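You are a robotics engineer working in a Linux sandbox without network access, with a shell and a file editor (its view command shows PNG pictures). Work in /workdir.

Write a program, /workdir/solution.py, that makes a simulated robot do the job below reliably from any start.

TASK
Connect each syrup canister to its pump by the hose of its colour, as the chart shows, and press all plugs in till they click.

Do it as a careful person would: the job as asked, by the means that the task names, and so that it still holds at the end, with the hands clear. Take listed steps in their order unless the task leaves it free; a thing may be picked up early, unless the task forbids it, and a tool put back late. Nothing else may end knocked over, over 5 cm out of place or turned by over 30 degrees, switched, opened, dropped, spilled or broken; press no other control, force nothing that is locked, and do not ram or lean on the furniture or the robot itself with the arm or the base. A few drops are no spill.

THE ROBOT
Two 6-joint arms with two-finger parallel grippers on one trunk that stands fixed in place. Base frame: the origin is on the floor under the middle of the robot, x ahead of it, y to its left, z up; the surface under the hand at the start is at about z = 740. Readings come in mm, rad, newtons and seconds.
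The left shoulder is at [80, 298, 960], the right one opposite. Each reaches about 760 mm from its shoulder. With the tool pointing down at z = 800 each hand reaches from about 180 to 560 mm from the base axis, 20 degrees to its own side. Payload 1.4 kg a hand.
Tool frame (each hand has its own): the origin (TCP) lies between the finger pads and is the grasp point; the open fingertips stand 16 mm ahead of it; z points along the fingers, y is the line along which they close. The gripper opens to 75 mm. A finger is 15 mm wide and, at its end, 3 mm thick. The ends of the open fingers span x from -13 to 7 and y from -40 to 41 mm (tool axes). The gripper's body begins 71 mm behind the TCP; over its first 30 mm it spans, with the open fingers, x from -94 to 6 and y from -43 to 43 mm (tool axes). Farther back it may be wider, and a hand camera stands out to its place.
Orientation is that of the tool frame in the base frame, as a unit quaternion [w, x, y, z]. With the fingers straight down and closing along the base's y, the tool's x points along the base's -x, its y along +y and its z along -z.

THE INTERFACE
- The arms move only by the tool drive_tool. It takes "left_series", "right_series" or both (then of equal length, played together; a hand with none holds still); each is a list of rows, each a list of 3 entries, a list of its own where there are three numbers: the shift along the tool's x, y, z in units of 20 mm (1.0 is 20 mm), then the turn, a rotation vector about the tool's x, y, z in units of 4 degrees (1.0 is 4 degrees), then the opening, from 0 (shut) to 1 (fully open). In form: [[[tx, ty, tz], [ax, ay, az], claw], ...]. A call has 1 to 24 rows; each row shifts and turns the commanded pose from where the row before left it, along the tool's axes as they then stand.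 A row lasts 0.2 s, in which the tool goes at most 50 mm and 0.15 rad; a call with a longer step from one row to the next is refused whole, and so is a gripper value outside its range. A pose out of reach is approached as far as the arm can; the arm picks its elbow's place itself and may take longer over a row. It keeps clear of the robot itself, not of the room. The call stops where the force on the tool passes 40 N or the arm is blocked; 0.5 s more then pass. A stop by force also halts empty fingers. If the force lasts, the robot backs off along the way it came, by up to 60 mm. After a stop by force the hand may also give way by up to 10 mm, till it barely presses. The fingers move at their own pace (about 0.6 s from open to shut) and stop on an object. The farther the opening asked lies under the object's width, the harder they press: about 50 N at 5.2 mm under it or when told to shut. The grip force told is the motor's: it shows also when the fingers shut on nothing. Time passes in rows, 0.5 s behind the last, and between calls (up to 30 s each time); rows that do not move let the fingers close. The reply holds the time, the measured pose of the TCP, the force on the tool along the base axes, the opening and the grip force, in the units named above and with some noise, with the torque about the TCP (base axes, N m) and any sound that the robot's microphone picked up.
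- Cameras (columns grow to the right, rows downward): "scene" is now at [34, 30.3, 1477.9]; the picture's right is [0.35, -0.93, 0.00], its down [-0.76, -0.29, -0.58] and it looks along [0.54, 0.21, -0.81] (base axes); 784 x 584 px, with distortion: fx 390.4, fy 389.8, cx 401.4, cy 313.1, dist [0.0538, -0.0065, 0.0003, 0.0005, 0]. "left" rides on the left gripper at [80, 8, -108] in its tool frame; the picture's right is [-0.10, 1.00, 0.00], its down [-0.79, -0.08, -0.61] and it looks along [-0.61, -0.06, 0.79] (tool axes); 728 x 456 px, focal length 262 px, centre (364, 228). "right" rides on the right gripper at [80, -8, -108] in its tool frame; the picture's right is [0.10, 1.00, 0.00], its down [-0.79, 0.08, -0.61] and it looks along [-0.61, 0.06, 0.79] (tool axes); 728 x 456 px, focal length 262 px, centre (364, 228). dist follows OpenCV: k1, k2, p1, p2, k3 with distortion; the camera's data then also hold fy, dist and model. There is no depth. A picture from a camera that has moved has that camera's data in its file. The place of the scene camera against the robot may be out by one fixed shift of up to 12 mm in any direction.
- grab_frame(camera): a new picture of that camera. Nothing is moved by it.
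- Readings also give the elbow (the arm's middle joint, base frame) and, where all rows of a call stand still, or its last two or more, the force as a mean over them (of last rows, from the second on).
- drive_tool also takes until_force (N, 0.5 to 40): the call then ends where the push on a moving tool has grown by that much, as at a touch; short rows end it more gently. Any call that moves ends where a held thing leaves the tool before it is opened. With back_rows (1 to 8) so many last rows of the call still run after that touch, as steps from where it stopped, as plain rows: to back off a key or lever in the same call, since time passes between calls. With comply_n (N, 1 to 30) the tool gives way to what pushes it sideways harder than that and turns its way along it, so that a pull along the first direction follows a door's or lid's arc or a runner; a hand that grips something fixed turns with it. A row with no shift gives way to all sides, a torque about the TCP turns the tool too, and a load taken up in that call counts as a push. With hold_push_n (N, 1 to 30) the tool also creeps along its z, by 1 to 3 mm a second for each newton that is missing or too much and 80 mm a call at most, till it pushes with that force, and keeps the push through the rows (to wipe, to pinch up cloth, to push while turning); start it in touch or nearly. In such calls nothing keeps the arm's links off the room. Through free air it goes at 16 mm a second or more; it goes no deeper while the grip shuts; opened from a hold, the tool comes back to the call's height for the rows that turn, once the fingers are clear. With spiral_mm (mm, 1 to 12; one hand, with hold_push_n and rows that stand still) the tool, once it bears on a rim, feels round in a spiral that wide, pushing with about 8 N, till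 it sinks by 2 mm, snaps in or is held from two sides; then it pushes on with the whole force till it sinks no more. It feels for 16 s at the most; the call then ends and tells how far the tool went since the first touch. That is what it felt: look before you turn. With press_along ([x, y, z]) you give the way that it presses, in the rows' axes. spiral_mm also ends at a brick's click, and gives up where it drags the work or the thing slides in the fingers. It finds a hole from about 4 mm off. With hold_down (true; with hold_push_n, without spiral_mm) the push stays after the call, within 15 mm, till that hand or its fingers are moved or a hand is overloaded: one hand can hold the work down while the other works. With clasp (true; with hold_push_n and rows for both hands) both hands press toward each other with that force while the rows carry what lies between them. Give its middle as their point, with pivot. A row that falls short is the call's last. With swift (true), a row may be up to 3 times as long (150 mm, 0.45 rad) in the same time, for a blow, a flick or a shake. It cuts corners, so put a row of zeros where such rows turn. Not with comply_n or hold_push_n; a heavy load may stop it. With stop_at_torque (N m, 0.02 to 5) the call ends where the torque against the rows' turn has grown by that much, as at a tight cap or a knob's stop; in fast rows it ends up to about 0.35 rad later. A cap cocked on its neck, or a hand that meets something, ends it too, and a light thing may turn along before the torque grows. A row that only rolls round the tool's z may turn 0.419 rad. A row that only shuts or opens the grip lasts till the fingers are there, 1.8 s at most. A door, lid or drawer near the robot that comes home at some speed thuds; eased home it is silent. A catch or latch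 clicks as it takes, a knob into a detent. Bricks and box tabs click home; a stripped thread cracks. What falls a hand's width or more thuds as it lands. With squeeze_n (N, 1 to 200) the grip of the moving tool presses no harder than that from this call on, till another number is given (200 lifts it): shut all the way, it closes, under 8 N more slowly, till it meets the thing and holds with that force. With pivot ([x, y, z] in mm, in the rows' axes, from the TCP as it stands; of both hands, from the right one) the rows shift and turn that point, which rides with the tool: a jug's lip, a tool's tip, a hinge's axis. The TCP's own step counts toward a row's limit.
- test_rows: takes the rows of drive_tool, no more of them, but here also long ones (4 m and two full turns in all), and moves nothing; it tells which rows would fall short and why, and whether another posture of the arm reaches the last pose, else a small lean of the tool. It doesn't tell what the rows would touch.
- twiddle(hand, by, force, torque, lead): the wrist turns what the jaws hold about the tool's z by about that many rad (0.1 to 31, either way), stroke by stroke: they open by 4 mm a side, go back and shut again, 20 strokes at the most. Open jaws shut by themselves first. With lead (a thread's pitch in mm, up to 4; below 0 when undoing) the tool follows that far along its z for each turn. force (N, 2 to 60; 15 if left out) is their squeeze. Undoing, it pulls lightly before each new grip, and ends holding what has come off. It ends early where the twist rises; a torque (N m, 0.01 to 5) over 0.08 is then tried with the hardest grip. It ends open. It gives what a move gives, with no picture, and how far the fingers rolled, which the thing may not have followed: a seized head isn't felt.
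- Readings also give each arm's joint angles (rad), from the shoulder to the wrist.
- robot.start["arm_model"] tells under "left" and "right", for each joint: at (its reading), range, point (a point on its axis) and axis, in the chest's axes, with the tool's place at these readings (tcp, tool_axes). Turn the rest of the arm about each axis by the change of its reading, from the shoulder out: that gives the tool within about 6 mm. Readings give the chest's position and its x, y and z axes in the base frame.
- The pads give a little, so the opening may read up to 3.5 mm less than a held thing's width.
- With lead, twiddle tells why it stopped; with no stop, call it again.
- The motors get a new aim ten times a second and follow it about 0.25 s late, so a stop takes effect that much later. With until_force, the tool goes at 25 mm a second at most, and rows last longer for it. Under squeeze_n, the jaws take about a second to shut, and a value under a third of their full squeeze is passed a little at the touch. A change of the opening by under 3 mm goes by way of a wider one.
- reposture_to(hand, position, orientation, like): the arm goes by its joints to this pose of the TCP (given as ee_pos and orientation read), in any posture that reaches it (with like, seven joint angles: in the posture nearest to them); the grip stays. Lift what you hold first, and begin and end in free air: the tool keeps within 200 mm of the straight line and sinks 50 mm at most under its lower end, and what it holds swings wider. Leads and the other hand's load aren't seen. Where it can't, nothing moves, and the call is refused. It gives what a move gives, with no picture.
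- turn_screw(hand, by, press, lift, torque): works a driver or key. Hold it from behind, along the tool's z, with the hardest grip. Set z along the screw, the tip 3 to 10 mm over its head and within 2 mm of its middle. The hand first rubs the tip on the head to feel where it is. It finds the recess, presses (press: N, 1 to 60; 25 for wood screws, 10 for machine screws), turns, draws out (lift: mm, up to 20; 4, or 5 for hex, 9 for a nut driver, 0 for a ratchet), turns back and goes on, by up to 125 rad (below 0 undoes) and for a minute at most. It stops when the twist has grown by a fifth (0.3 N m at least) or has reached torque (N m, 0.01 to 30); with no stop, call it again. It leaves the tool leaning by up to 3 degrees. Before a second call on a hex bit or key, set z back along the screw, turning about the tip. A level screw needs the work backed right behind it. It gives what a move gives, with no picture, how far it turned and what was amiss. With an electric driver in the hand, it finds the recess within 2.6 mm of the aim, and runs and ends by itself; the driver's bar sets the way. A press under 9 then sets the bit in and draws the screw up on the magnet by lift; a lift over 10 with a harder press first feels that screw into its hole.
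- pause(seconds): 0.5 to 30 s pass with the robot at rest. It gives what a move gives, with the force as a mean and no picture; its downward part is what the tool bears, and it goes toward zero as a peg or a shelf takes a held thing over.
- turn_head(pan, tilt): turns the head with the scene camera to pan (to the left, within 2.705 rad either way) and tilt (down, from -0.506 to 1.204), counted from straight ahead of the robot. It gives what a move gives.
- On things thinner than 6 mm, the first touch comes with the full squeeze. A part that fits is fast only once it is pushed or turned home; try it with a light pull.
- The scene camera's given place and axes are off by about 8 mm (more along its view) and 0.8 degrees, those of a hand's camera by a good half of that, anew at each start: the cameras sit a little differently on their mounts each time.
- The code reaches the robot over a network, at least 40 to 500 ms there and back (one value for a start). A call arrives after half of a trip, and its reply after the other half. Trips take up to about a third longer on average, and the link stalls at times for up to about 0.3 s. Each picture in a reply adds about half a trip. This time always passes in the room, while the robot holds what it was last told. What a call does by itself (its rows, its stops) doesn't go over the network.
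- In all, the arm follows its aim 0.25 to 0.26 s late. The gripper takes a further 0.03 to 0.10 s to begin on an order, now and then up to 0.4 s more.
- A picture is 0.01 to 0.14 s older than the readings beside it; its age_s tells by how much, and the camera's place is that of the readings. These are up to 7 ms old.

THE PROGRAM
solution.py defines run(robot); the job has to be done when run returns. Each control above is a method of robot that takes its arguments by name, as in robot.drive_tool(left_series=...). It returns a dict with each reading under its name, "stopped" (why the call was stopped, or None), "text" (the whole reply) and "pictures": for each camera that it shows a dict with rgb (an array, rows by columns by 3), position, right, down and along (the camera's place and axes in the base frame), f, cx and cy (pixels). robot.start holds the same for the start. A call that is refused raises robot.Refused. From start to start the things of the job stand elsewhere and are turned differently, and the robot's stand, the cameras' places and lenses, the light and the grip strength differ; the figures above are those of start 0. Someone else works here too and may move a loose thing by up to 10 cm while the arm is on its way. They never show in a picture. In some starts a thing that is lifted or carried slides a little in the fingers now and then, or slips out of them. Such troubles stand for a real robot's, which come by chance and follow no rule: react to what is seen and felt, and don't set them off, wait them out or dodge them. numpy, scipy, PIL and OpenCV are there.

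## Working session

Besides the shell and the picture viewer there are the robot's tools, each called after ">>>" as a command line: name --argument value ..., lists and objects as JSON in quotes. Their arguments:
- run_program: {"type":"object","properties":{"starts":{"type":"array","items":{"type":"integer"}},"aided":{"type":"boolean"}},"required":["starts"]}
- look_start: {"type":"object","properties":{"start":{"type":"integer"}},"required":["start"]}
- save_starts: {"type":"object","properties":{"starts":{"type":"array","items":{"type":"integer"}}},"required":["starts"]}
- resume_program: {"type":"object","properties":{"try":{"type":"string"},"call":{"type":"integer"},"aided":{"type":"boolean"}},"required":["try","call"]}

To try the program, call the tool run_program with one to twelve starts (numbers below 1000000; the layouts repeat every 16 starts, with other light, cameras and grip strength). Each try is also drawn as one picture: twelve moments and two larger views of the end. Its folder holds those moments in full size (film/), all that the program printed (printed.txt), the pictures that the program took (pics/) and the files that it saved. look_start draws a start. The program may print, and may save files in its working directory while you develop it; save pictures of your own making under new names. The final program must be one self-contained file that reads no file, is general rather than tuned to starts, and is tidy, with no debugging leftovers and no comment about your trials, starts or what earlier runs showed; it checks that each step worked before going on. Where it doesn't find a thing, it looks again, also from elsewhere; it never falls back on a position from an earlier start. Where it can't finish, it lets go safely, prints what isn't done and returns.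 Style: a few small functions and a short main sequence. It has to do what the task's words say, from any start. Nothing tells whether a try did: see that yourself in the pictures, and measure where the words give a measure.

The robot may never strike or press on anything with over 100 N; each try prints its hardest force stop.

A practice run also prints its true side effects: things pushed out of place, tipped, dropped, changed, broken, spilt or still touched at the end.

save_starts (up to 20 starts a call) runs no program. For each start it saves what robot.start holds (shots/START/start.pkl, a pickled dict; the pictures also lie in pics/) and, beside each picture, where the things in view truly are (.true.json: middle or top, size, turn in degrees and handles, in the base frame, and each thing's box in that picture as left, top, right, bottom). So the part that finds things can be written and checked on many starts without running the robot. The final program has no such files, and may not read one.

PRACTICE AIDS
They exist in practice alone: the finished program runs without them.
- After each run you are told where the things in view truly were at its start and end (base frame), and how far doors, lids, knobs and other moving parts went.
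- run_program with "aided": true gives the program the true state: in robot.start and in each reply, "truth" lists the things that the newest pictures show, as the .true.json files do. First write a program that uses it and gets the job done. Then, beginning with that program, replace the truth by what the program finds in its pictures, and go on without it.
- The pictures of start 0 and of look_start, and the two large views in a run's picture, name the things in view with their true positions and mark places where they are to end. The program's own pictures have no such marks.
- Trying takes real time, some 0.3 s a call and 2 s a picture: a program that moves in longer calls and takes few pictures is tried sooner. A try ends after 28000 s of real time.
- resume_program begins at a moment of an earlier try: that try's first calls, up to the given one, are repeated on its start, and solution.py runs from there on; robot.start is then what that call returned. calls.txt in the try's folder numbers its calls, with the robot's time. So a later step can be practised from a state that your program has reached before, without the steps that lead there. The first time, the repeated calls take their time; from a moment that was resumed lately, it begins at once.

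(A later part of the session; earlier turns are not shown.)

```bash
cd /workdir; cat dev/show.sh; cat dev/ev.py; cat dev/p.py; python3 dev/ev.py 019 | grep -v "probes [1-4] F[0-9]* OK$" | cut -c1-220 | head -120
```

```text
show () 
{ 
    grep -v "^ *!! .*stops so far: [0-9]'\]" runs/$1/printed.txt | awk -v a=$2 -v b=$3 '{ if ($1+0>=a && $1 ~ /^[0-9]+$/) on=1; if ($1+0>b && $1 ~ /^[0-9]+$/) on=0; if (on) print }' | cut -c1-190 | sed 's/  */ /g';
    echo
}
import sys,re,glob
# compact event list of runs
for run in sys.argv[1:]:
  for d in sorted(glob.glob(f'/workdir/runs/{run}*')):
    import os,shutil
    if os.path.exists(d+'/log.txt'): shutil.copy(d+'/log.txt',d+'/printed.txt')
    print('=====',d.split('/')[-1]); cur=''; n=0; last=''; F=''
    for l in open(d+'/printed.txt'):
        l=l.rstrip()
        m=re.match(r'\s*(\d+) c(\d+) p(\d+) (\w+) ?(.*)',l)
        if m:
            t,c,p,tag,rest=m.groups()
            if tag=='CHOSEN':
                if cur: print(cur)
                w=rest.split(); cur=f'{t}s p{p} {w[0]} {w[1]} '; n=0
            elif tag=='revised': plan=re.sub(r'Plan\(|\)|goal.*\]|open \d+|cost |s [\d.]+ ','',rest)
            elif tag=='top': plug=re.sub(r'view Plug\(|\)|\.\d+(?=[ \]])|\.(?=[ \]])','',rest)
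            elif tag=='shut': cur+=f'{plug} {plan} o{rest.split()[0]} '
            elif tag=='hover': cur+=f'h{p} m{len(rest[1:rest.index("]")].split())} out{rest.split()[-1]} '
            elif tag=='probe': n+=1
            elif tag=='press': F=rest.split()[0]
            elif tag=='SEATED': print(re.sub(' +',' ',cur+f'probes {n} F{F} OK')); cur=''
            elif tag.isupper(): cur+=f' {tag} {rest[:60]} '
        elif 'truth' not in l and "['heard: snap']" not in l and 'stops so far' not in l.replace("None ['stops","X") .replace('X so far','stops so far') or ('!!' in l and 'None' not in l):
            if l!=last: print(re.sub(' +',' ',cur),'->',l.strip()[:170]); cur=''
            last=l
# montage of the program's pictures by the log's p-number: p.py COLS run:pic:pic run:pic ...
import sys,glob,os,cv2,numpy as np
cols=int(sys.argv[1]); ims=[]
for arg in sys.argv[2:]:
    run,*pics=arg.split(':'); d=f'/workdir/runs/{run}'
    calls=[l.split() for l in open(d+'/calls.txt')]; grabs=[int(c[0]) for c in calls if len(c)>3 and c[3]=='grab_frame']
    files=[f for f in sorted(glob.glob(d+'/pics/*.png'),key=lambda f:int(os.path.basename(f).split('_')[0])) if not os.path.basename(f).startswith('000')]
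    m=dict(zip(grabs,files))
    for n in pics:
        f=m[int(n)] if n!='e' else [f for f in files if 'scene' in f][-1]; im=cv2.imread(f)
        if 'scene' in f: im=cv2.resize(im[205:433,215:579],(728,456),interpolation=cv2.INTER_CUBIC)
        cv2.putText(im,run[4:]+' '+n,(5,20),0,.7,(255,0,255),2); ims.append(im)
ims+= [ims[0]*0]*(-len(ims)%cols)
m=np.vstack([np.hstack(ims[i:i+cols]) for i in range(0,len(ims),cols)])
if cols>2: m=cv2.resize(m,None,fx=2.4/cols,fy=2.4/cols,interpolation=cv2.INTER_AREA)
cv2.imwrite('/tmp/m.png',m)
===== 019_start0
458s p234 orange 7 [301 104 753] yaw -130 dip 31 q 0.77 direct left a60 2.9 g 0.6 roll 21 dir 14 o12.3 h250 m2 out-1.25  -> the left hand does not hold a plug: its opening is 0.1 mm
 -> a orange plug has come out of its socket
552s p287 orange 7  -> no orange plug lies where one was expected
586s p299 orange 7 UNPLUG orange 0 Plan(STAGE left a55 cost 1.2 g 0.0 open 26 roll 0 s  -> !! drive_tool None ['heard: pop']
673s p342 red 9 [323 504 753 ] yaw 145 dip 48 q 0.85 direct left a60 2.5 g 0.0 roll 0 dir 14 o11.8  -> !! drive_tool None ['heard: thud']
h356 m2 out11.25  -> the plug does not click
 -> the red plug is laid down again
936s p496 orange 0 [400 381 803] yaw 5 dip 1 q 0.82 STAGE left a-75 6.5 g 0.9  roll 0  dir -158 o12.4 
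978s p517 orange 0 [267 -81 743 ] yaw -149 dip 3 q 0.85 direct left a55 0.2 g 0.2 roll 0 dir -1 o12.0 h533 m1 out1.75  -> the plug does not click
 -> the orange plug is laid down again
1042s p551 orange 0 [298 554 742] yaw 146 dip 2 q 0.86 direct left a55 0.2 g 0.2 roll 0 dir -16 o12.2 h565 m2 out0.0 probes 7 F22 OK
1132s p611 orange 7  -> the left hand cannot take the orange plug as it lies
 -> all six hoses are connected, and all plugs have clicked
===== 019_start1
387s p169 blue 10  -> no blue plug lies where one was expected
748s p339 yellow 2 [612 484 742] yaw 15 dip -1 q 0.79 STAGE left a-60 6.1 g 0.0  roll -0  dir -159 o11.7 
 -> all six hoses are connected, and all plugs have clicked
===== 019_start13
427s p218 orange 7  -> no orange plug lies where one was expected
 -> all six hoses are connected, and all plugs have clicked
===== 019_start15
399s p186 purple 11 [499 -18 751] yaw -86 dip 44 q 0.85 direct right a55 0.2 g 0.2 roll 9 dir 15 o12.3 h203 m3 out0.5 probes 7 F11 OK
547s p259 blue 10 [278 329 754 ] yaw 142 dip 58 q 0.88 direct left a55 2.1 g 0.2 roll 7 dir -15 o12.6 h273 m0 out-0.5 probes 12 F19 OK
800s p386 green 4 [420  74 742] yaw 176 dip -1 q 0.84 STAGE left a105 6.4 g 0.8  roll -13  dir -112 o12.2 
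 -> all six hoses are connected, and all plugs have clicked
===== 019_start2
705s p330 red 9 [267 446 756] yaw 135 dip 42 q 0.87 direct left a55 1.9 g 0.0 roll 0 dir -14 o11.9 h345 m1 out-6.75  -> the pin does not find the socket
 -> the red plug is laid down again
860s p404 red 9 [282 346 751 ] yaw -71 dip 22 q 0.79 direct left a55 2.0 g 0.0 roll 0 dir 1 o0.0  -> the left hand has missed the plug
886s p420 red 9 [272 360 750 ] yaw -100 dip 19 q 0.88 direct left a55 2.0 g 0.0 roll 0 dir 1 o0.0 UNPLUG red 1 Plan(STAGE right a60 cost 1.3 g 0.0 open 26 roll 0 s 0  -> !! drive_tool None ['heard: pop']
948s p451 red 1  -> no red plug lies where one was expected
1025s p483 red 9 UNPLUG red 1 Plan(STAGE right a60 cost 1.3 g 0.0 open 26 roll 0 s 0  -> !! drive_tool None ['heard: pop']
1116s p517 red 1 [ 269 -176 747] yaw 150 dip 1 q 0.86 direct right a55 0.5 g 0.4 roll 0 dir 1 o11.9 h532 m1 out0.0  -> the pin does not find the socket
 -> the red plug is laid down again
1273s p590 red 1 [ 206 -132 747] yaw 126 dip 1 q 0.86 direct right a55 0.7 g 0.3 roll -0 dir 16 o11.9 h603 m1 out7.25  -> the pin does not find the socket
 -> the red plug is laid down again
1433s p662 red 1 [404 -61 747] yaw 69 dip -2 q 0.83 direct left a60 3.3 g 2.6 roll -13 dir 16 o11.9 h680 m1 out0.0  -> the plug does not click
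 -> the red plug is laid down again
1505s p698 red 1  -> the left hand cannot take the red plug as it lies
1525s p705 red 1 [216 450 748] yaw 158 dip -3 q 0.83 direct left a60 1.3 g 0.3 roll 0 dir 1 o11.8 h717 m1 out-1.0  -> the plug does not click
 -> the red plug is laid down again
1595s p739 red 1 [234 454 748] yaw 160 dip -4 q 0.86 direct left a55 1.5 g 1.3 roll 0 dir 1 o12.4 h755 m1 out2.0  -> the plug does not click
 -> the red plug is laid down again
1657s p771 red 1 [197 263 747] yaw -158 dip 3 q 0.87 direct left a55 1.7 g 1.4 roll 0 dir 16 o12.0 h784 m1 out5.0 probes 13 F9 OK
1802s p856 red 9 [293 346 747] yaw -147 dip 1 q 0.89 direct left a55 2.4 g 0.4 roll -0 dir 1 o11.7 h867 m1 out6.0  -> the plug does not click
 -> the red plug is laid down again
1938s p934 red 9 [277 328 758] yaw -59 dip 54 q 0.84 direct left a55 2.5 g 0.3 roll 14 dir 16 o0.0  -> the left hand has missed the plug
1964s p947 red 9 [305 341 757 ] yaw -52 dip 44 q 0.80 direct left a55 2.6 g 0.5 roll 0 dir 16 o11.7 h958 m1 out5.75  -> the plug does not click
 SHORT [ 0.43 0.32 2.52 0.38 2.08 -1.07] [ 0.43 0.34 2.55 0.  -> the left arm fell 30 mm short
 UNPLUG red 1 Plan(STAGE left a55 cost 1.8 g 0.3 open 26 roll 0 s 0.  -> !! drive_tool None ['heard: pop']
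 -> not connected: red
===== 019_start6
379s p170 blue 10  -> no blue plug lies where one was expected
422s p181 blue 10 
459s p194 blue 10 UNPLUG blue 5 Plan(STAGE right a55 cost 1.2 g 0.0 open 26 roll 0 s  -> !! drive_tool None ['heard: pop']
 -> all six hoses are connected, and all plugs have clicked
```

```bash
cd /workdir/dev; cat t_err.py; cat t_notes.py; cat dev_log.py; cat mk.sh; python3 t_err.py 019 | cut -c1-200 | tail -100
```

```text
from t_notes import *
import re
np.set_printoptions(precision=1,suppress=True,linewidth=200)
def true_doser(run):
    N=notes(run); D,out=doser_of(N); S=apply(D,MARKS[:12]); d=[]
    for t in N[-1]['truth']:
        if t['name'].endswith('plug') and t['tilt']<4:
            e=np.array(t['centre'])-S-7.5*UP; k=np.linalg.norm(e,axis=1).argmin()
            if np.linalg.norm(e[k])<25: d.append(e[k])
    return np.mean(d,0)
if __name__=='__main__':
 for run in sorted(os.path.basename(d) for a in sys.argv[1:] for d in glob.glob(f'../runs/{a}*')):
    N=notes(run); D,out=doser_of(N); off=true_doser(run)
    txt=open(f'../runs/{run}/printed.txt').read().split('\n')
    for i,n in enumerate(N):
        if n['tag']=='hover':
            P=n['tool']@n['held']
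            tr=[t for t in n['truth'] or [] if t['name']==n['colour']+' hose plug']
            if not tr: continue
            t=min(tr,key=lambda t:np.linalg.norm(np.array(t['centre'])-P[:3,3]))
            err=(np.array(t['centre'])-off-P[:3,3])@P[:3,:3]
            line=[l for l in txt if ' p%d press'%n['pic'] in l]; probes=len([l for l in txt if ' p%d probe'%n['pic'] in l])
            print(run[4:],n['pic'],n['colour'][:3],n['camera'][0],'err',err,'tilt',t['tilt'],'probes',probes,'|',re.sub(' +',' ',line[-1].split('press')[1].split(']')[0]),'ok' if 'True' in line[-1] else 'FAIL')
from t_ov import *
from s6_job import *
import os
def notes(run):
    N=pickle.load(open(f'../runs/{run}/notes.pkl','rb'))
    calls=[l.split() for l in open(f'../runs/{run}/calls.txt')]
    grabs=[int(c[0]) for c in calls if len(c)>3 and c[3]=='grab_frame']
    files=[f for f in sorted(glob.glob(f'../runs/{run}/pics/*.png'),key=lambda f:int(os.path.basename(f).split('_')[0])) if not os.path.basename(f).startswith('000')]
    m=dict(zip(grabs,files))
    for n in N: n['file']=m.get(n['pic'])
    return N
def shot_of(n):
    j=json.load(open(n['file'][:-4]+'.json')); j=j.get('camera',j) if isinstance(j.get('camera'),dict) else j
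    j['rgb']=cv2.imread(n['file'])[...,::-1]; s=Shot(n['camera'],j,n['play']); s.T=n['T']; return s
def doser_of(N):
    n=[n for n in N if 'cal' in n][0]; return pose(turn(n['cal'][3]*UP),n['cal'][:3]),n['outline']
def calib(run,N):
    st=int(run.split('start')[1]); c=Calibration(pickle.load(open(f'../shots/{st%16}/start.pkl','rb'))); c.x=[n for n in N if 'cal' in n][0]['cal'].copy(); return c
def runs(args): return sorted(os.path.basename(d) for a in args for d in glob.glob(f'../runs/{a}*'))
import pickle, time
np.set_printoptions(precision=2, suppress=True, linewidth=220)
MOST_STEPS = 28
SPY, NOTES = [], []
def fmt(a):
    if isinstance(a, Plug): return 'Plug(%s yaw %.0f dip %.0f q %.2f)' % (a.centre.round(1), np.degrees(np.arctan2(a.pin[1], a.pin[0])), -np.degrees(np.arcsin(a.pin[2])), a.quality)
    if isinstance(a, Plan):
        if a.goal is None: return 'None'
        d = a.goal.place[:3, 0 if a.seats else 2]
        return 'Plan(%s %s a%.0f cost %.1f g %.1f open %.0f roll %.0f s %.1f goal %s dir %.0f)' % ('direct' if a.seats else 'STAGE', a.side, np.degrees(a.angle), a.cost, a.grasp.cost, a.grasp.opening, np.degrees(np.arcsin(a.grasp.place[2, 1])), a.goal.cost, a.goal.place[:2, 3].round(), np.degrees(np.arctan2(d[1], d[0])))
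    if isinstance(a, list): return '[' + ', '.join(map(fmt, a)) + ']'
    return str(a)
def log(*args, shot=None, **keep):
    spy = SPY[-1] if SPY else None
    print('%5.0f c%d p%d' % ((spy.clock, spy.calls, spy.pic) if spy else (0, 0, 0)), *map(fmt, args))
    if spy and (shot is not None or keep):
        if shot is not None: keep.update(T=shot.T, read=shot.read, camera=shot.camera, play=shot.play)
        if 'plug' in keep: keep['plug'] = tuple(keep['plug'])
        NOTES.append(dict(keep, tag=args[0], pic=spy.pic, colour=spy.colour, truth=spy.truth)); pickle.dump(NOTES, open('notes.pkl', 'wb'))
class Spy:
    def __init__(self, robot):
        self.robot, self.start, self.Refused = robot, robot.start, robot.Refused
        self.clock = self.calls = self.pic = 0; self.colour = ''; self.truth = None; SPY.append(self)
    def __getattr__(self, name):
        def call(**kw):
            r = getattr(self.robot, name)(**kw); self.calls += 1; self.clock = r.get('clock', self.clock)
            odd = [l for l in r['text'].split('\n') if l and not l.startswith(('stops so far', 'left_', 'right_', 'chest', 'head pan', 'clock', 'left joints', 'right joints'))]
            if name == 'grab_frame':
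                self.pic = self.calls; self.truth = r.get('truth')
                t = [(t['centre'], t['yaw'], t['tilt']) for t in self.truth or [] if t['name'] == self.colour + ' hose plug']
                if t: print('          truth', kw['camera'], t)
                odd = [l for l in odd if 'heard' in l]
            if odd or r.get('stopped'): print('          !!', name, r.get('stopped'), odd)
            return r
        return call
import builtins
def print(*a):
    with open('log.txt', 'a') as f: builtins.print(*a, file=f)
    if 'connected' in str(a[0]): builtins.print(*a)
#!/bin/bash
# mk.sh dev|final [sed-expr]: concatenates the modules, drops local imports; final also drops #dev lines
python3 - "$@" <<'PY'
import sys,re,glob
mode=sys.argv[1]; out=''
files=sorted(glob.glob('/workdir/dev/s[0-9]_*.py'))+(['/workdir/dev/dev_log.py'] if mode=='dev' else [])
for f in files:
    t=re.sub(r'^from \w+ import \*\n\n?','',open(f).read(),flags=re.M)
    if mode=='final': t=re.sub(r'^.*#dev\n','',t,flags=re.M)
    out+=t.rstrip('\n')+'\n\n\n'
out=out.rstrip('\n')+'\n'
for extra in sys.argv[2:]: out+=extra+'\n'
open('/workdir/solution.py','w').write(out)
PY
start0 65 gre l err [ 1.  -0.8  1.6] tilt 2 probes 1 |  9 [ 2.4 0.38 12.47 ok
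start0 90 gre l err [-0.3 -1.3 -0.3] tilt 0 probes 1 |  9 [ 1.37 -0.38 11.53 ok
start0 115 yel l err [-1.4  0.8  1.9] tilt 3 probes 1 |  9 [ 1.81 1.35 12.01 ok
start0 134 yel l err [-6.2 -0.1 -0.7] tilt 11 probes 1 |  9 [ 1.97 0.38 12.37 ok
start0 225 ora l err [-1.6  1.6  1.6] tilt 1 probes 1 |  9 [ 1.32 0.16 12.29 ok
start0 250 ora l err [-2.3 -0.3 -1.4] tilt 29 probes 6 |  19 [-7.51 1.26 10.54 FAIL
start0 333 red l err [-1.2  1.5  1.6] tilt 1 probes 1 |  9 [ 1.46 -1.64 12.26 ok
start0 356 red l err [-11.8   0.4  -0.7] tilt 8 probes 15 |  9 [-52.84 -29.84 54.87 FAIL
start0 425 red l err [-2.6 -0.5  0. ] tilt 5 probes 1 |  11 [ 4.54 0.56 10.93 ok
start0 452 blu l err [ 3.  -0.1  2.5] tilt 4 probes 1 |  9 [ 1.38 1.09 12.19 ok
start0 475 blu l err [-0.7  0.6  0.9] tilt 2 probes 1 |  9 [ 2.3 0.29 10.18 ok
start0 533 ora l err [-5.9  1.4  2.6] tilt 17 probes 1 |  13 [16.15 -0.31 9.1  FAIL
start0 565 ora l err [-5.4  0.7  2.1] tilt 16 probes 7 |  22 [ 5.78 0.01 13.57 ok
start0 635 ora l err [-3.3 -0.9 -2.8] tilt 15 probes 1 |  22 [ 4.08 0.42 16.56 ok
start1 62 red l err [-2.5  1.2  0.6] tilt 1 probes 1 |  9 [ 1.95 -0.71 12.78 ok
start1 85 red l err [-0.5 -1.4 -0.3] tilt 1 probes 2 |  11 [ 1.5 -0.64 12.87 ok
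start1 111 gre l err [ 0.8 -0.3  1.2] tilt 1 probes 1 |  9 [ 2.12 1.68 12.66 ok
start1 136 gre l err [-3.4  0.9 -0.9] tilt 2 probes 1 |  9 [ 1.93 -0.8 12.99 ok
start1 159 blu l err [2.4 0.6 1.1] tilt 7 probes 1 |  11 [ 3.26 0.74 12.  ok
start1 199 blu l err [ 2.1 -0.9 -1.9] tilt 2 probes 2 |  11 [-0.39 0.69 13.64 ok
start1 226 ora l err [-4.   1.7  0.3] tilt 2 probes 1 |  9 [ 2.72 -0.71 13.05 ok
start1 253 ora l err [-4.7  0.6 -1.4] tilt 11 probes 1 |  9 [ 1.15 0.56 10.96 ok
start1 375 yel l err [ 0.5  1.1 -0. ] tilt 1 probes 2 |  9 [-0.34 0.14 13.13 ok
start1 400 yel l err [-3.6  1.2 -1. ] tilt 3 probes 1 |  11 [-0.7 -1.28 13.49 ok
start13 68 yel l err [-1.  -1.6  2. ] tilt 1 probes 1 |  9 [ 1.38 3.61 13.61 ok
start13 88 yel l err [-0.4  1.3  0.4] tilt 6 probes 1 |  11 [ 5.11 0.75 11.77 ok
start13 111 pur r err [-2.4 -1.1  0.5] tilt 0 probes 1 |  9 [ 3.25 -0.7 11.29 ok
start13 158 gre r err [-4.1 -1.9  0.4] tilt 2 probes 1 |  9 [ 2.3 -0.4 11.48 ok
start13 180 gre r err [-1.5  1.4  0.4] tilt 2 probes 1 |  11 [ 1.72 -0.52 11.3  ok
start13 207 ora r err [ 0.5 -2.4  0.7] tilt 2 probes 1 |  11 [ 2.35 -1.19 11.63 ok
start13 244 ora r err [ 1.2  2.8 -1.1] tilt 1 probes 3 |  13 [ 1.84 -1.67 7.38 ok
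start13 305 blu l err [-6.6 -2.1  1.3] tilt 1 probes 3 |  11 [ 2.11 1.73 13.12 ok
start13 338 blu r err [-5.9 -0.1 -1.3] tilt 2 probes 1 |  9 [ 3.43 1.19 10.06 ok
start13 374 red l err [-0.3 -0.4  0.9] tilt 1 probes 1 |  9 [ 2.9 3.34 13.14 ok
start13 395 red l err [-3.1  2.  -0.4] tilt 2 probes 1 |  11 [ 1.82 2.39 12.55 ok
start15 67 red l err [-1.7 -0.6  1.1] tilt 3 probes 1 |  9 [ 2.26 -2.16 14.  ok
start15 90 red l err [-3.5 -0.8 -0.5] tilt 8 probes 1 |  9 [2.84 0.3 9.35 ok
start15 127 yel l err [-1.3 -0.6  0.5] tilt 2 probes 1 |  9 [ 2.94 1.37 14.08 ok
start15 150 yel l err [-1.9  0.  -0.9] tilt 4 probes 1 |  13 [ 3.36 -1.59 13.91 ok
start15 248 blu l err [-1.8 -2.   0.4] tilt 6 probes 1 |  13 [ 3.5 2.24 13.6  ok
start15 273 blu l err [-3.9 -0.6 -0.3] tilt 7 probes 12 |  19 [ 5.83 1.69 14.43 ok
start15 338 ora l err [-1.2  0.5  0.9] tilt 1 probes 1 |  9 [ 1.85 -0.93 14.  ok
start15 364 ora l err [-1.7  0.7 -0.8] tilt 1 probes 2 |  9 [ 0.95 -0.78 10.38 ok
start15 424 gre l err [-3.6 -1.   0.1] tilt 1 probes 1 |  9 [ 3.49 2.31 14.38 ok
start15 448 gre l err [-2.8 -1.3 -1.1] tilt 2 probes 1 |  11 [ 2.79 1.34 14.26 ok
start2 60 blu l err [-3.9 -0.5  2.2] tilt 5 probes 1 |  16 [ 3.37 3.1 11.66 ok
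start2 88 blu r err [-5.2  1.9 -0.6] tilt 4 probes 1 |  16 [ 4.84 0.4 12.15 ok
start2 112 ora r err [ 0.8 -0.3  1.6] tilt 2 probes 1 |  13 [ 2.83 -1.76 11.52 ok
start2 139 ora l err [-1.6  1.8 -0. ] tilt 2 probes 1 |  13 [ 3.9 1.57 11.57 ok
start2 168 gre r err [-3.8 -0.2  0.6] tilt 1 probes 1 |  11 [ 1.24 -1.87 13.29 ok
start2 193 gre r err [ 0.8  2.1 -0.1] tilt 1 probes 1 |  13 [-0.12 -1.55 12.43 ok
start2 221 pur r err [-2.4  0.   1. ] tilt 1 probes 1 |  11 [ 1.39 -1.96 11.73 ok
start2 245 pur r err [  13.  -144.   113.3] tilt 0 probes 2 |  13 [ 0.45 -2.99 12.78 ok
start2 272 yel l err [ 0.3 -2.1  1.9] tilt 2 probes 1 |  11 [ 1.89 4.63 13.73 ok
start2 295 yel l err [ 2.4 -2.1 -1.5] tilt 3 probes 1 |  13 [ 1.44 -2.62 12.41 ok
start2 321 red l err [-0.3 -0.9  1.6] tilt 1 probes 1 |  9 [ 3.56 3.54 11.96 ok
start2 345 red l err [-2.1  1.7  7.1] tilt 1 probes 16 |  5 [ 1.52 0.13 -0.31 FAIL
start2 471 red r err [2.6 0.3 2.5] tilt 3 probes 1 |  13 [ 0.96 -2. 11.59 ok
start2 532 red r err [-4.9 -0.5 12.3] tilt 15 probes 16 |  5 [ 1.7 2.03 -8.18 FAIL
start2 603 red r err [-4.8  0.   2.7] tilt 14 probes 16 |  5 [6.32 2.34 1.38 FAIL
start2 680 red l err [-12.4  -0.8  -3.1] tilt 36 probes 1 |  16 [ 4.06 -0.19 11.01 FAIL
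start2 717 red l err [-18.1  -0.5   3.9] tilt 27 probes 3 |  9 [ 8.74 3.63 10.81 FAIL
start2 755 red l err [-17.8  -1.2   2. ] tilt 27 probes 1 |  9 [12.98 3.81 8.08 FAIL
start2 784 red l err [-2.1 -1.   2.2] tilt 14 probes 13 |  9 [ 3.42 1.71 12.04 ok
start2 867 red l err [-14.6   0.8  -1.2] tilt 24 probes 9 |  22 [ 8.85 -4.64 14.9  FAIL
start2 958 red l err [-7.8  0.8 -1. ] tilt 5 probes 8 |  22 [10.35 1.14 6.27 FAIL
start6 64 yel l err [-0.1  2.1  0.4] tilt 1 probes 1 |  11 [ 1.02 0.88 11.25 ok
start6 88 yel l err [-4.3 -2.3 -0.6] tilt 1 probes 2 |  11 [-0.29 1.05 10.64 ok
start6 116 gre r err [2.8 2.6 1.5] tilt 1 probes 1 |  9 [ 2.56 -3.33 12.77 ok
start6 137 gre r err [-0.9 -2.  -0.5] tilt 4 probes 1 |  11 [ 1.76 -0.13 11.84 ok
start6 159 blu l err [ 6.5 -0.9  1.2] tilt 2 probes 1 |  11 [ 2.56 0.95 10.18 ok
start6 231 ora r err [-5.1  2.7  1.6] tilt 2 probes 1 |  13 [ 1.68 -2.08 12.64 ok
start6 260 ora l err [-4.2 -2.2 -0.4] tilt 2 probes 1 |  9 [ 2.76 -0.45 8.64 ok
start6 343 red l err [-5.5  2.1 -0.3] tilt 0 probes 1 |  9 [ 2.56 -0.09 12.59 ok
start6 366 red l err [ 0.2 -2.1 -0.5] tilt 6 probes 2 |  16 [ 0.22 -0.15 11.23 ok
start6 395 blu r err [5.1 0.3 1.7] tilt 3 probes 1 |  9 [ 2.1 -3.49 12.05 ok
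start6 416 blu r err [ 0.9 -1.1 -0.4] tilt 4 probes 1 |  22 [ 4.9 0.04 10.77 ok
```

```bash
cd /workdir; python3 dev/p.py 2 019_start0:250:533:565:635 019_start2:680:717; source dev/show.sh; show 019_start0 975 1135 | grep -v "press\|probe\|candidate" | cut -c1-200
```

```text
 978 c517 p517 survey {4: 'green', 8: 'green', 2: 'yellow', 6: 'yellow', 3: 'purple', 11: 'purple', 1: 'red', 9: 'red', 5: 'blue', 10: 'blue'} set()
 978 c517 p517 CHOSEN orange 0 Plan(direct left a55 cost 0.5 g 0.4 open 22 roll 0 s 0.0 goal [405. 354.] dir -1)
 truth left [([557.0, -123.0, 749.0], -127.0, 98), ([273.0, -79.0, 747.0], -57.0, 90)]
 990 c520 p520 side view Plug([268.7 -81.9 742.5] yaw -149 dip 1 q 0.88) Plug([268.7 -81.7 742.7] yaw -149 dip 2 q 0.86)
 990 c520 p520 revised Plan(direct left a55 cost 0.3 g 0.3 open 22 roll 0 s 0.0 goal [405. 354.] dir -1)
 truth left [([557.0, -123.0, 749.0], -127.0, 98), ([273.0, -79.0, 747.0], -57.0, 90)]
 994 c522 p522 top view Plug([267.8 -81.5 743. ] yaw -149 dip 3 q 0.85)
 994 c522 p522 revised Plan(direct left a55 cost 0.2 g 0.2 open 22 roll 0 s 0.0 goal [405. 354.] dir -1)
 999 c528 p522 down [-0.26 0.29 -1.05]
 1000 c529 p522 shut 12.0 [ 0.16 -0.02 -0.96]
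 1002 c530 p522 landing -1 [-146. -59. 225.] 23.8
 truth left [([320.0, 145.0, 751.0], 113.0, 63), ([399.0, 360.0, 849.0], -70.0, 17)]
 1013 c533 p533 hover [0] [-0.03 -0.06 -0.07] 1.75
the plug does not click
 1024 c543 p533 pull 0 21.026327388279356 11.9 [0.6, -0.3, -3.0]
 1025 c544 p533 landing 0 [121. -52. 290.] 9.3
the orange plug is laid down again
 truth scene [([329.0, 280.0, 749.0], 155.0, 98), ([295.0, 559.0, 747.0], -121.0, 90)]
 1042 c551 p551 survey {4: 'green', 8: 'green', 2: 'yellow', 6: 'yellow', 3: 'purple', 11: 'purple', 1: 'red', 9: 'red', 5: 'blue', 10: 'blue'} set()
 1042 c551 p551 CHOSEN orange 0 Plan(direct left a55 cost 0.5 g 0.4 open 22 roll 0 s 0.0 goal [405. 354.] dir -16)
 truth left [([329.0, 280.0, 749.0], 155.0, 98), ([295.0, 559.0, 747.0], -121.0, 90)]
 1050 c553 p553 side view Plug([299.2 553.8 742.6] yaw 146 dip 1 q 0.88) Plug([299.1 553.7 742.7] yaw 146 dip 2 q 0.87)
 1050 c553 p553 revised Plan(direct left a55 cost 0.3 g 0.3 open 22 roll 0 s 0.0 goal [405. 354.] dir -16)
 truth left [([329.0, 280.0, 749.0], 155.0, 98), ([295.0, 559.0, 747.0], -121.0, 90)]
 1053 c555 p555 top view Plug([298.3 554. 742.8] yaw 146 dip 2 q 0.86)
 1053 c555 p555 revised Plan(direct left a55 cost 0.2 g 0.2 open 22 roll 0 s 0.0 goal [405. 354.] dir -16)
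 1058 c560 p555 down [-0.03 0.3 -0.19]
 1059 c561 p555 shut 12.2 [ 0.46 0.49 -0.3 ]
 1061 c562 p555 landing -1 [-175. -18. 225.] 19.0
 truth left [([252.0, 211.0, 748.0], 73.0, 73), ([403.0, 360.0, 853.0], -87.0, 16)]
 1069 c565 p565 hover [14 0] [ 0.05 -0.21 -0.27] 0.0
 1118 c600 p565 regrip [4.87 0.18 6.76] 12.2
 !! drive_tool None ['heard: snap']
 1125 c607 p565 SEATED orange 0
 truth scene [([296.0, 132.0, 750.0], 99.0, 66), ([405.0, 360.0, 808.0], -84.0, 2)]
 1132 c611 p611 survey {4: 'green', 8: 'green', 2: 'yellow', 6: 'yellow', 3: 'purple', 11: 'purple', 1: 'red', 9: 'red', 5: 'blue', 10: 'blue', 0: 'orange'} set()
 1132 c611 p611 CHOSEN orange 7 Plan(direct left a55 cost 2.4 g 0.5 open 22 roll -25 s 1.9 goal [495. 297.] dir -16)
 truth left [([296.0, 132.0, 750.0], 99.0, 66), ([405.0, 360.0, 808.0], -84.0, 2)]
```

View /tmp/m.png

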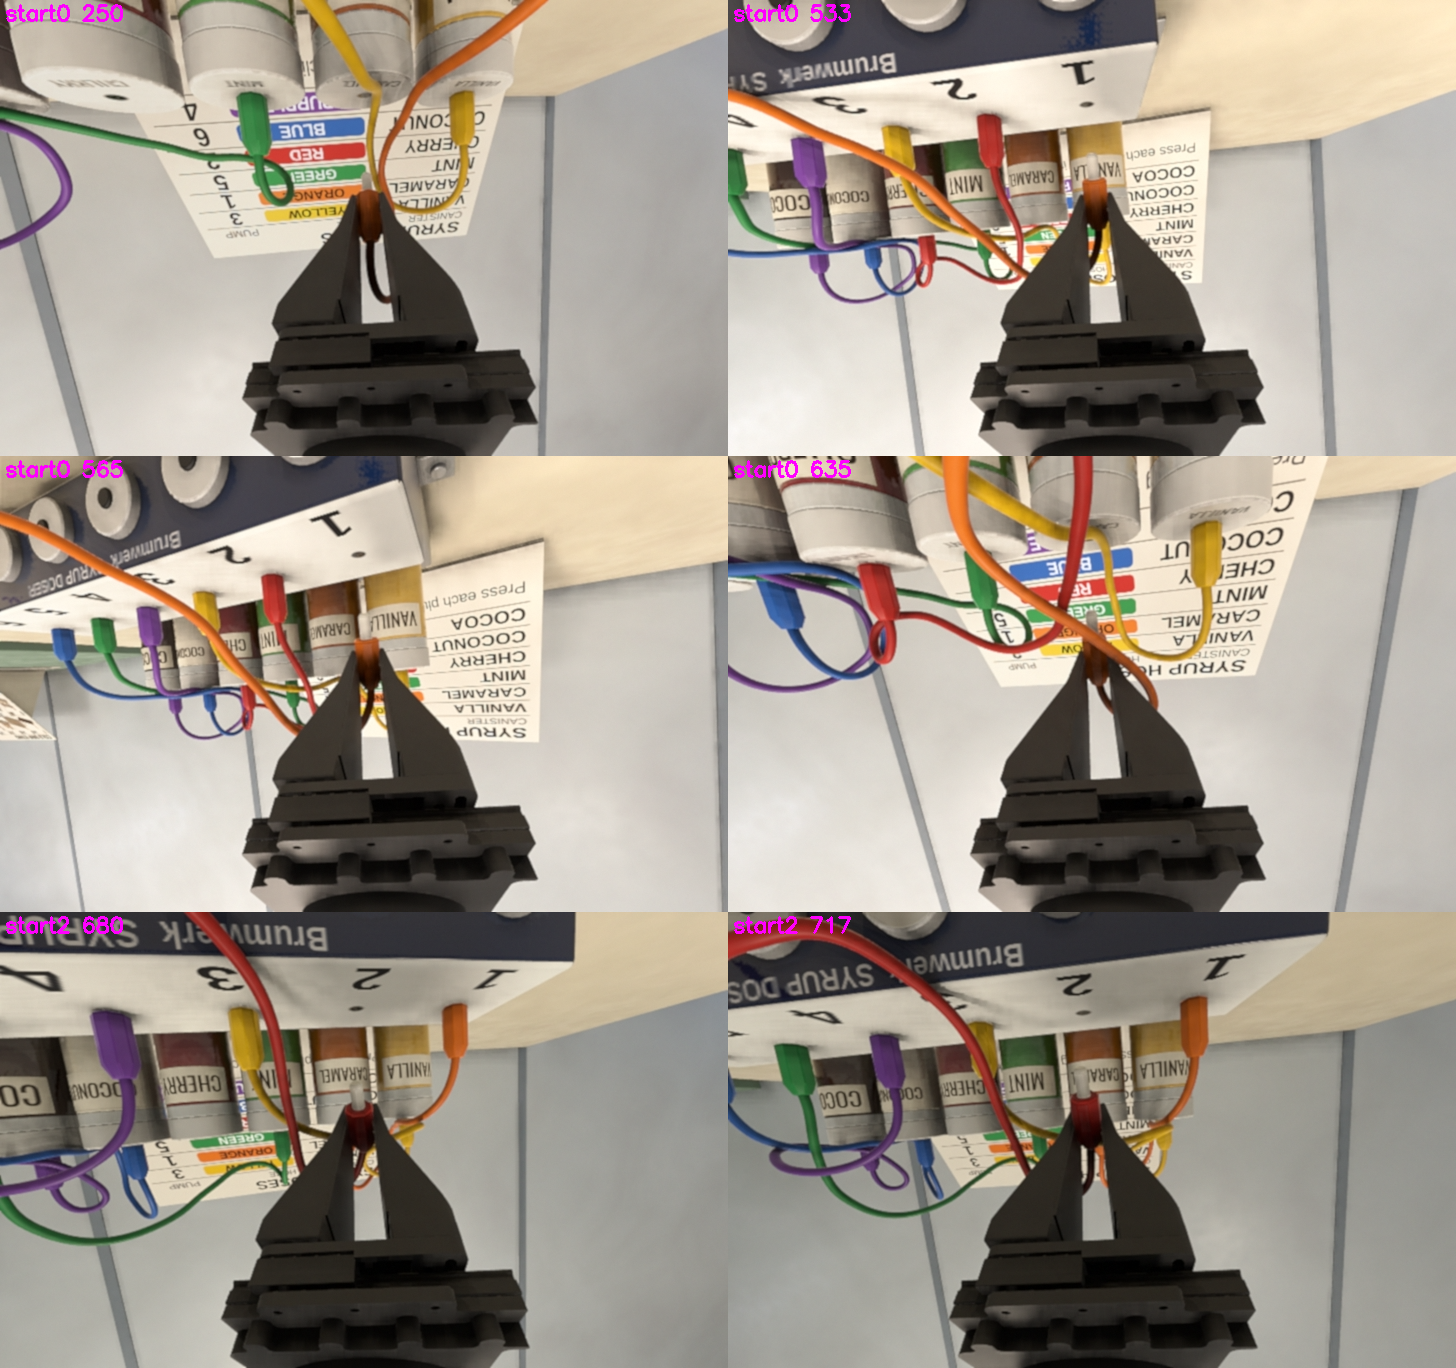

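```bash
cd /workdir; source dev/show.sh; show 019_start2 1430 1660 | grep -v "press\|probe\|candidate" | cut -c1-200; python3 dev/p.py 2 019_start2:662:705:739:771
```

```text
 1433 c662 p662 survey {5: 'blue', 10: 'blue', 0: 'orange', 7: 'orange', 4: 'green', 8: 'green', 3: 'purple', 11: 'purple', 2: 'yellow', 6: 'yellow'} set()
 1433 c662 p662 CHOSEN red 1 Plan(direct left a60 cost 2.4 g 1.7 open 26 roll -13 s 0.2 goal [382. 214.] dir 16)
 truth left [([257.0, -40.0, 746.0], 0.0, 90), ([420.0, -72.0, 750.0], -12.0, 102)]
 1444 c665 p665 side view Plug([406.3 -61.5 747.2] yaw 57 dip -0 q 0.91) Plug([405.4 -61. 747.3] yaw 62 dip -1 q 0.87)
 1444 c665 p665 revised Plan(direct left a60 cost 2.3 g 1.6 open 26 roll -13 s 0.2 goal [382. 214.] dir 16)
 truth left [([257.0, -40.0, 746.0], 0.0, 90), ([420.0, -72.0, 750.0], -12.0, 102)]
 1449 c667 p667 top view Plug([404.4 -61.7 747.5] yaw 69 dip -2 q 0.83)
 1449 c667 p667 revised Plan(direct left a60 cost 3.3 g 2.6 open 30 roll -13 s 0.2 goal [382. 214.] dir 16)
 1458 c675 p667 down [0.4 0.24 1.42]
 1460 c676 p667 shut 11.9 [ 2.88 -2.96 1.24]
 1461 c677 p667 landing -1 [-143. -64. 226.] 25.9
 truth left [([344.0, 111.0, 749.0], 15.0, 72), ([390.0, 199.0, 857.0], 86.0, 36)]
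 1472 c680 p680 hover [1] [ 0.37 -0.04 1.01] 0.0
the plug does not click
 1485 c690 p680 pull 0 21.858499314143614 11.8 [0.7, -1.9, -1.6]
 1486 c691 p680 landing 0 [122. -47. 290.] 6.5
the red plug is laid down again
 truth scene [([211.0, 286.0, 747.0], 95.0, 90), ([243.0, 447.0, 750.0], 75.0, 103)]
 1505 c698 p698 survey {5: 'blue', 10: 'blue', 0: 'orange', 7: 'orange', 4: 'green', 8: 'green', 3: 'purple', 11: 'purple', 2: 'yellow', 6: 'yellow'} set()
 1505 c698 p698 CHOSEN red 1 Plan(direct left a55 cost 2.0 g 1.8 open 30 roll 0 s 0.2 goal [382. 214.] dir 1)
 truth left [([211.0, 286.0, 747.0], 95.0, 90), ([243.0, 447.0, 750.0], 75.0, 103)]
 1512 c700 p700 side view Plug([189.7 292.1 747.5] yaw -169 dip 2 q 0.74) Plug([189.1 292.1 747.3] yaw -172 dip 1 q 0.79)
 1512 c700 p700 revised Plan(direct left a55 cost 1.8 g 1.6 open 30 roll -0 s 0.2 goal [382. 214.] dir 1)
 truth left [([208.0, 281.0, 747.0], 89.0, 90), ([242.0, 445.0, 750.0], 78.0, 103)]
 1515 c702 p702 top view Plug([186.4 284.7 740.3] yaw -176 dip -0 q 0.70)
 1515 c702 p702 revised None
the left hand cannot take the red plug as it lies
 truth scene [([208.0, 281.0, 747.0], 89.0, 90), ([242.0, 445.0, 750.0], 78.0, 103)]
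 1525 c705 p705 survey {5: 'blue', 10: 'blue', 0: 'orange', 7: 'orange', 4: 'green', 8: 'green', 3: 'purple', 11: 'purple', 2: 'yellow', 6: 'yellow'} set()
 1525 c705 p705 CHOSEN red 1 Plan(direct left a55 cost 0.6 g 0.5 open 22 roll 0 s 0.2 goal [382. 214.] dir 1)
 truth left [([208.0, 281.0, 747.0], 89.0, 90), ([242.0, 445.0, 750.0], 78.0, 103)]
 1532 c707 p707 side view Plug([217.7 451.6 747.2] yaw 154 dip -1 q 0.83) Plug([217.6 451.7 747.3] yaw 153 dip -1 q 0.84)
 1532 c707 p707 revised Plan(direct left a55 cost 0.8 g 0.7 open 22 roll 0 s 0.2 goal [382. 214.] dir 1)
 truth left [([208.0, 281.0, 747.0], 89.0, 90), ([242.0, 445.0, 750.0], 78.0, 103)]
 1537 c709 p709 top view Plug([216.3 450.8 748.3] yaw 158 dip -3 q 0.83)
 1537 c709 p709 revised Plan(direct left a60 cost 1.3 g 0.3 open 22 roll 0 s 0.5 goal [382. 214.] dir 1)
 1541 c712 p709 down [-0.9 -0.84 -0.72]
 1542 c713 p709 shut 11.8 [-1.26 -0.71 -0.45]
 1544 c714 p709 landing -1 [-143. -64. 225.] 20.4
 truth left [([345.0, 103.0, 750.0], 15.0, 69), ([383.0, 203.0, 850.0], 75.0, 27)]
 1553 c717 p717 hover [1] [0.39 0.06 1.15] -1.0
the plug does not click
 1577 c731 p717 pull 0 19.369674922055538 11.3 [0.2, -0.1, -4.9]
 1578 c732 p717 landing 0 [123. -47. 290.] 6.8
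the red plug is laid down again
 truth scene [([251.0, 292.0, 746.0], 109.0, 90), ([261.0, 449.0, 750.0], 80.0, 103)]
 1595 c739 p739 survey {5: 'blue', 10: 'blue', 0: 'orange', 7: 'orange', 4: 'green', 8: 'green', 3: 'purple', 11: 'purple', 2: 'yellow', 6: 'yellow'} set()
 1595 c739 p739 CHOSEN red 1 Plan(direct left a55 cost 0.7 g 0.6 open 22 roll 0 s 0.2 goal [382. 214.] dir 1)
 truth left [([251.0, 292.0, 746.0], 109.0, 90), ([261.0, 449.0, 750.0], 80.0, 103)]
 1600 c741 p741 side view Plug([236.2 455.9 747.4] yaw 157 dip -1 q 0.85) Plug([236. 455.9 747.5] yaw 157 dip -1 q 0.86)
 1600 c741 p741 revised Plan(direct left a55 cost 1.0 g 0.8 open 22 roll 0 s 0.2 goal [382. 214.] dir 1)
 truth left [([251.0, 292.0, 746.0], 109.0, 90), ([261.0, 449.0, 750.0], 80.0, 103)]
 1604 c743 p743 top view Plug([234.6 454.9 748.5] yaw 160 dip -4 q 0.86)
 1604 c743 p743 revised Plan(direct left a55 cost 1.5 g 1.3 open 22 roll 0 s 0.2 goal [382. 214.] dir 1)
 1613 c750 p743 down [-0.47 0.15 1.38]
 1614 c751 p743 shut 12.4 [-1.63 -0.72 1.92]
 1616 c752 p743 landing -1 [-143. -64. 225.] 21.2
 truth left [([342.0, 105.0, 749.0], 20.0, 72), ([383.0, 204.0, 849.0], 81.0, 27)]
 1625 c755 p755 hover [1] [0.36 0.16 0.88] 2.0
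the plug does not click
 1637 c763 p755 pull 0 18.176070680037583 11.8 [0.4, 0.0, -2.2]
 1638 c764 p755 landing 0 [123. -48. 290.] 12.0
the red plug is laid down again
 truth scene [([220.0, 257.0, 746.0], 109.0, 90), ([232.0, 416.0, 750.0], 78.0, 103)]
 1657 c771 p771 survey {5: 'blue', 10: 'blue', 0: 'orange', 7: 'orange', 4: 'green', 8: 'green', 3: 'purple', 11: 'purple', 2: 'yellow', 6: 'yellow'} set()
 1657 c771 p771 CHOSEN red 1 Plan(direct left a55 cost 2.0 g 1.7 open 30 roll -0 s 0.3 goal [382. 214.] dir 16)
 truth left [([220.0, 257.0, 746.0], 109.0, 90), ([232.0, 416.0, 750.0], 78.0, 103)]
```

View /tmp/m.png

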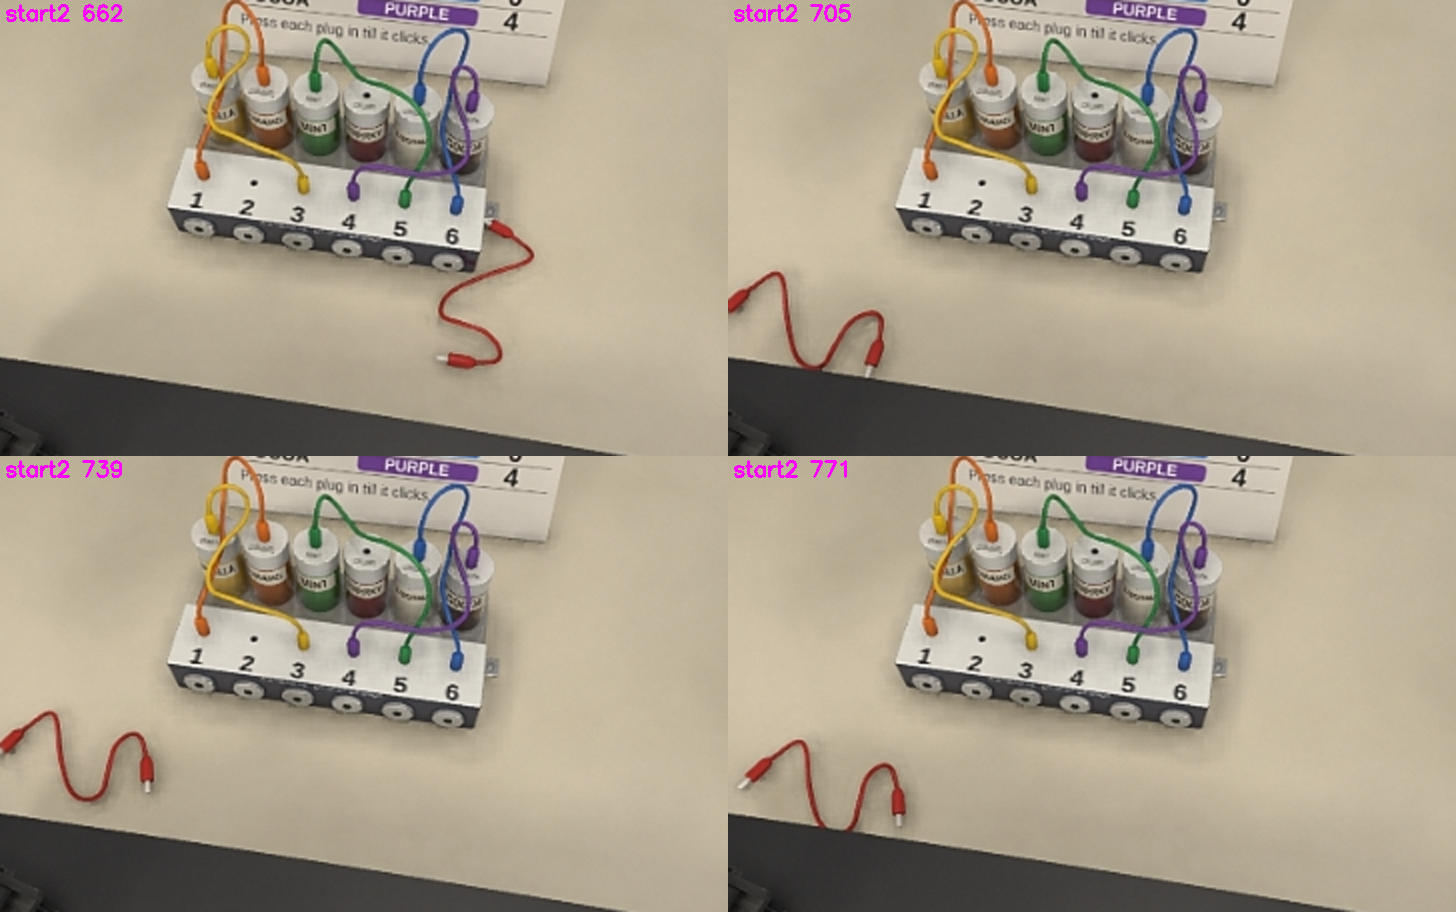

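```bash
cd /workdir; ls dev; ls runs; sed -n 709,718p runs/019_start2/calls.txt | cut -c1-300; ls runs/019_start2 runs/019_start2/film; grep -l resume -r dev/*.py | head
```

```text
ba.py
ba2.py
bak1
bak2
bak3
bak4
cal.pkl
cal1.py
cal2.py
cal3.py
colstat.py
dev_log.py
ev.py
ex1.py
ex2.py
ex3.py
ex4.py
ex5.py
ex6.py
ex7.py
ex_common.py
kin.py
kin2.py
m.py
mk.sh
mont.py
p.py
s1_geometry.py
s2_calibration.py
s3_vision.py
s4_planning.py
s5_arm.py
s6_job.py
show.sh
t_blk.py
t_cal.py
t_cal2.py
t_cal3.py
t_cal4.py
t_chart0.py
t_chart1.py
t_chart2.py
t_dbg.py
t_dep.py
t_err.py
t_fun.py
t_held.py
t_job.py
t_land.py
t_notes.py
t_out.py
t_ov.py
t_plan.py
t_pro.py
t_scene.py
t_shape.py
t_sp.py
t_tri.py
t_und.py
t_vis.py
002_start12
003_start13
003_start6
003_start8
004_start8
005_start8
006_start8
007_start8
008_start8
009_start8
010_start8
011_start8
012_start3
012_start5
012_start8
013_start4
014_start10
014_start12
014_start3
014_start5
014_start7
014_start8
015_start0
015_start1
015_start2
016_start11
016_start13
016_start14
016_start4
016_start6
016_start9
017_start6
018_start13
019_start0
019_start1
019_start13
019_start15
019_start2
019_start6
709 1536.9 s grab_frame
710 1538.8 s drive_tool
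711 1539.8 s drive_tool
712 1541.0 s drive_tool
713 1542.2 s drive_tool
714 1543.8 s drive_tool
715 1550.2 s drive_tool
716 1553.4 s drive_tool
717 1553.7 s grab_frame
718 1555.0 s drive_tool
runs/019_start2:
calls.txt
film
film.png
log.txt
notes.pkl
pics
printed.txt
solution.py

runs/019_start2/film:
00_0s.png
01_81s.png
02_212s.png
03_388s.png
04_616s.png
05_861s.png
06_1025s.png
07_1420s.png
08_1525s.png
09_1745s.png
10_1964s.png
11_2116s.png
```

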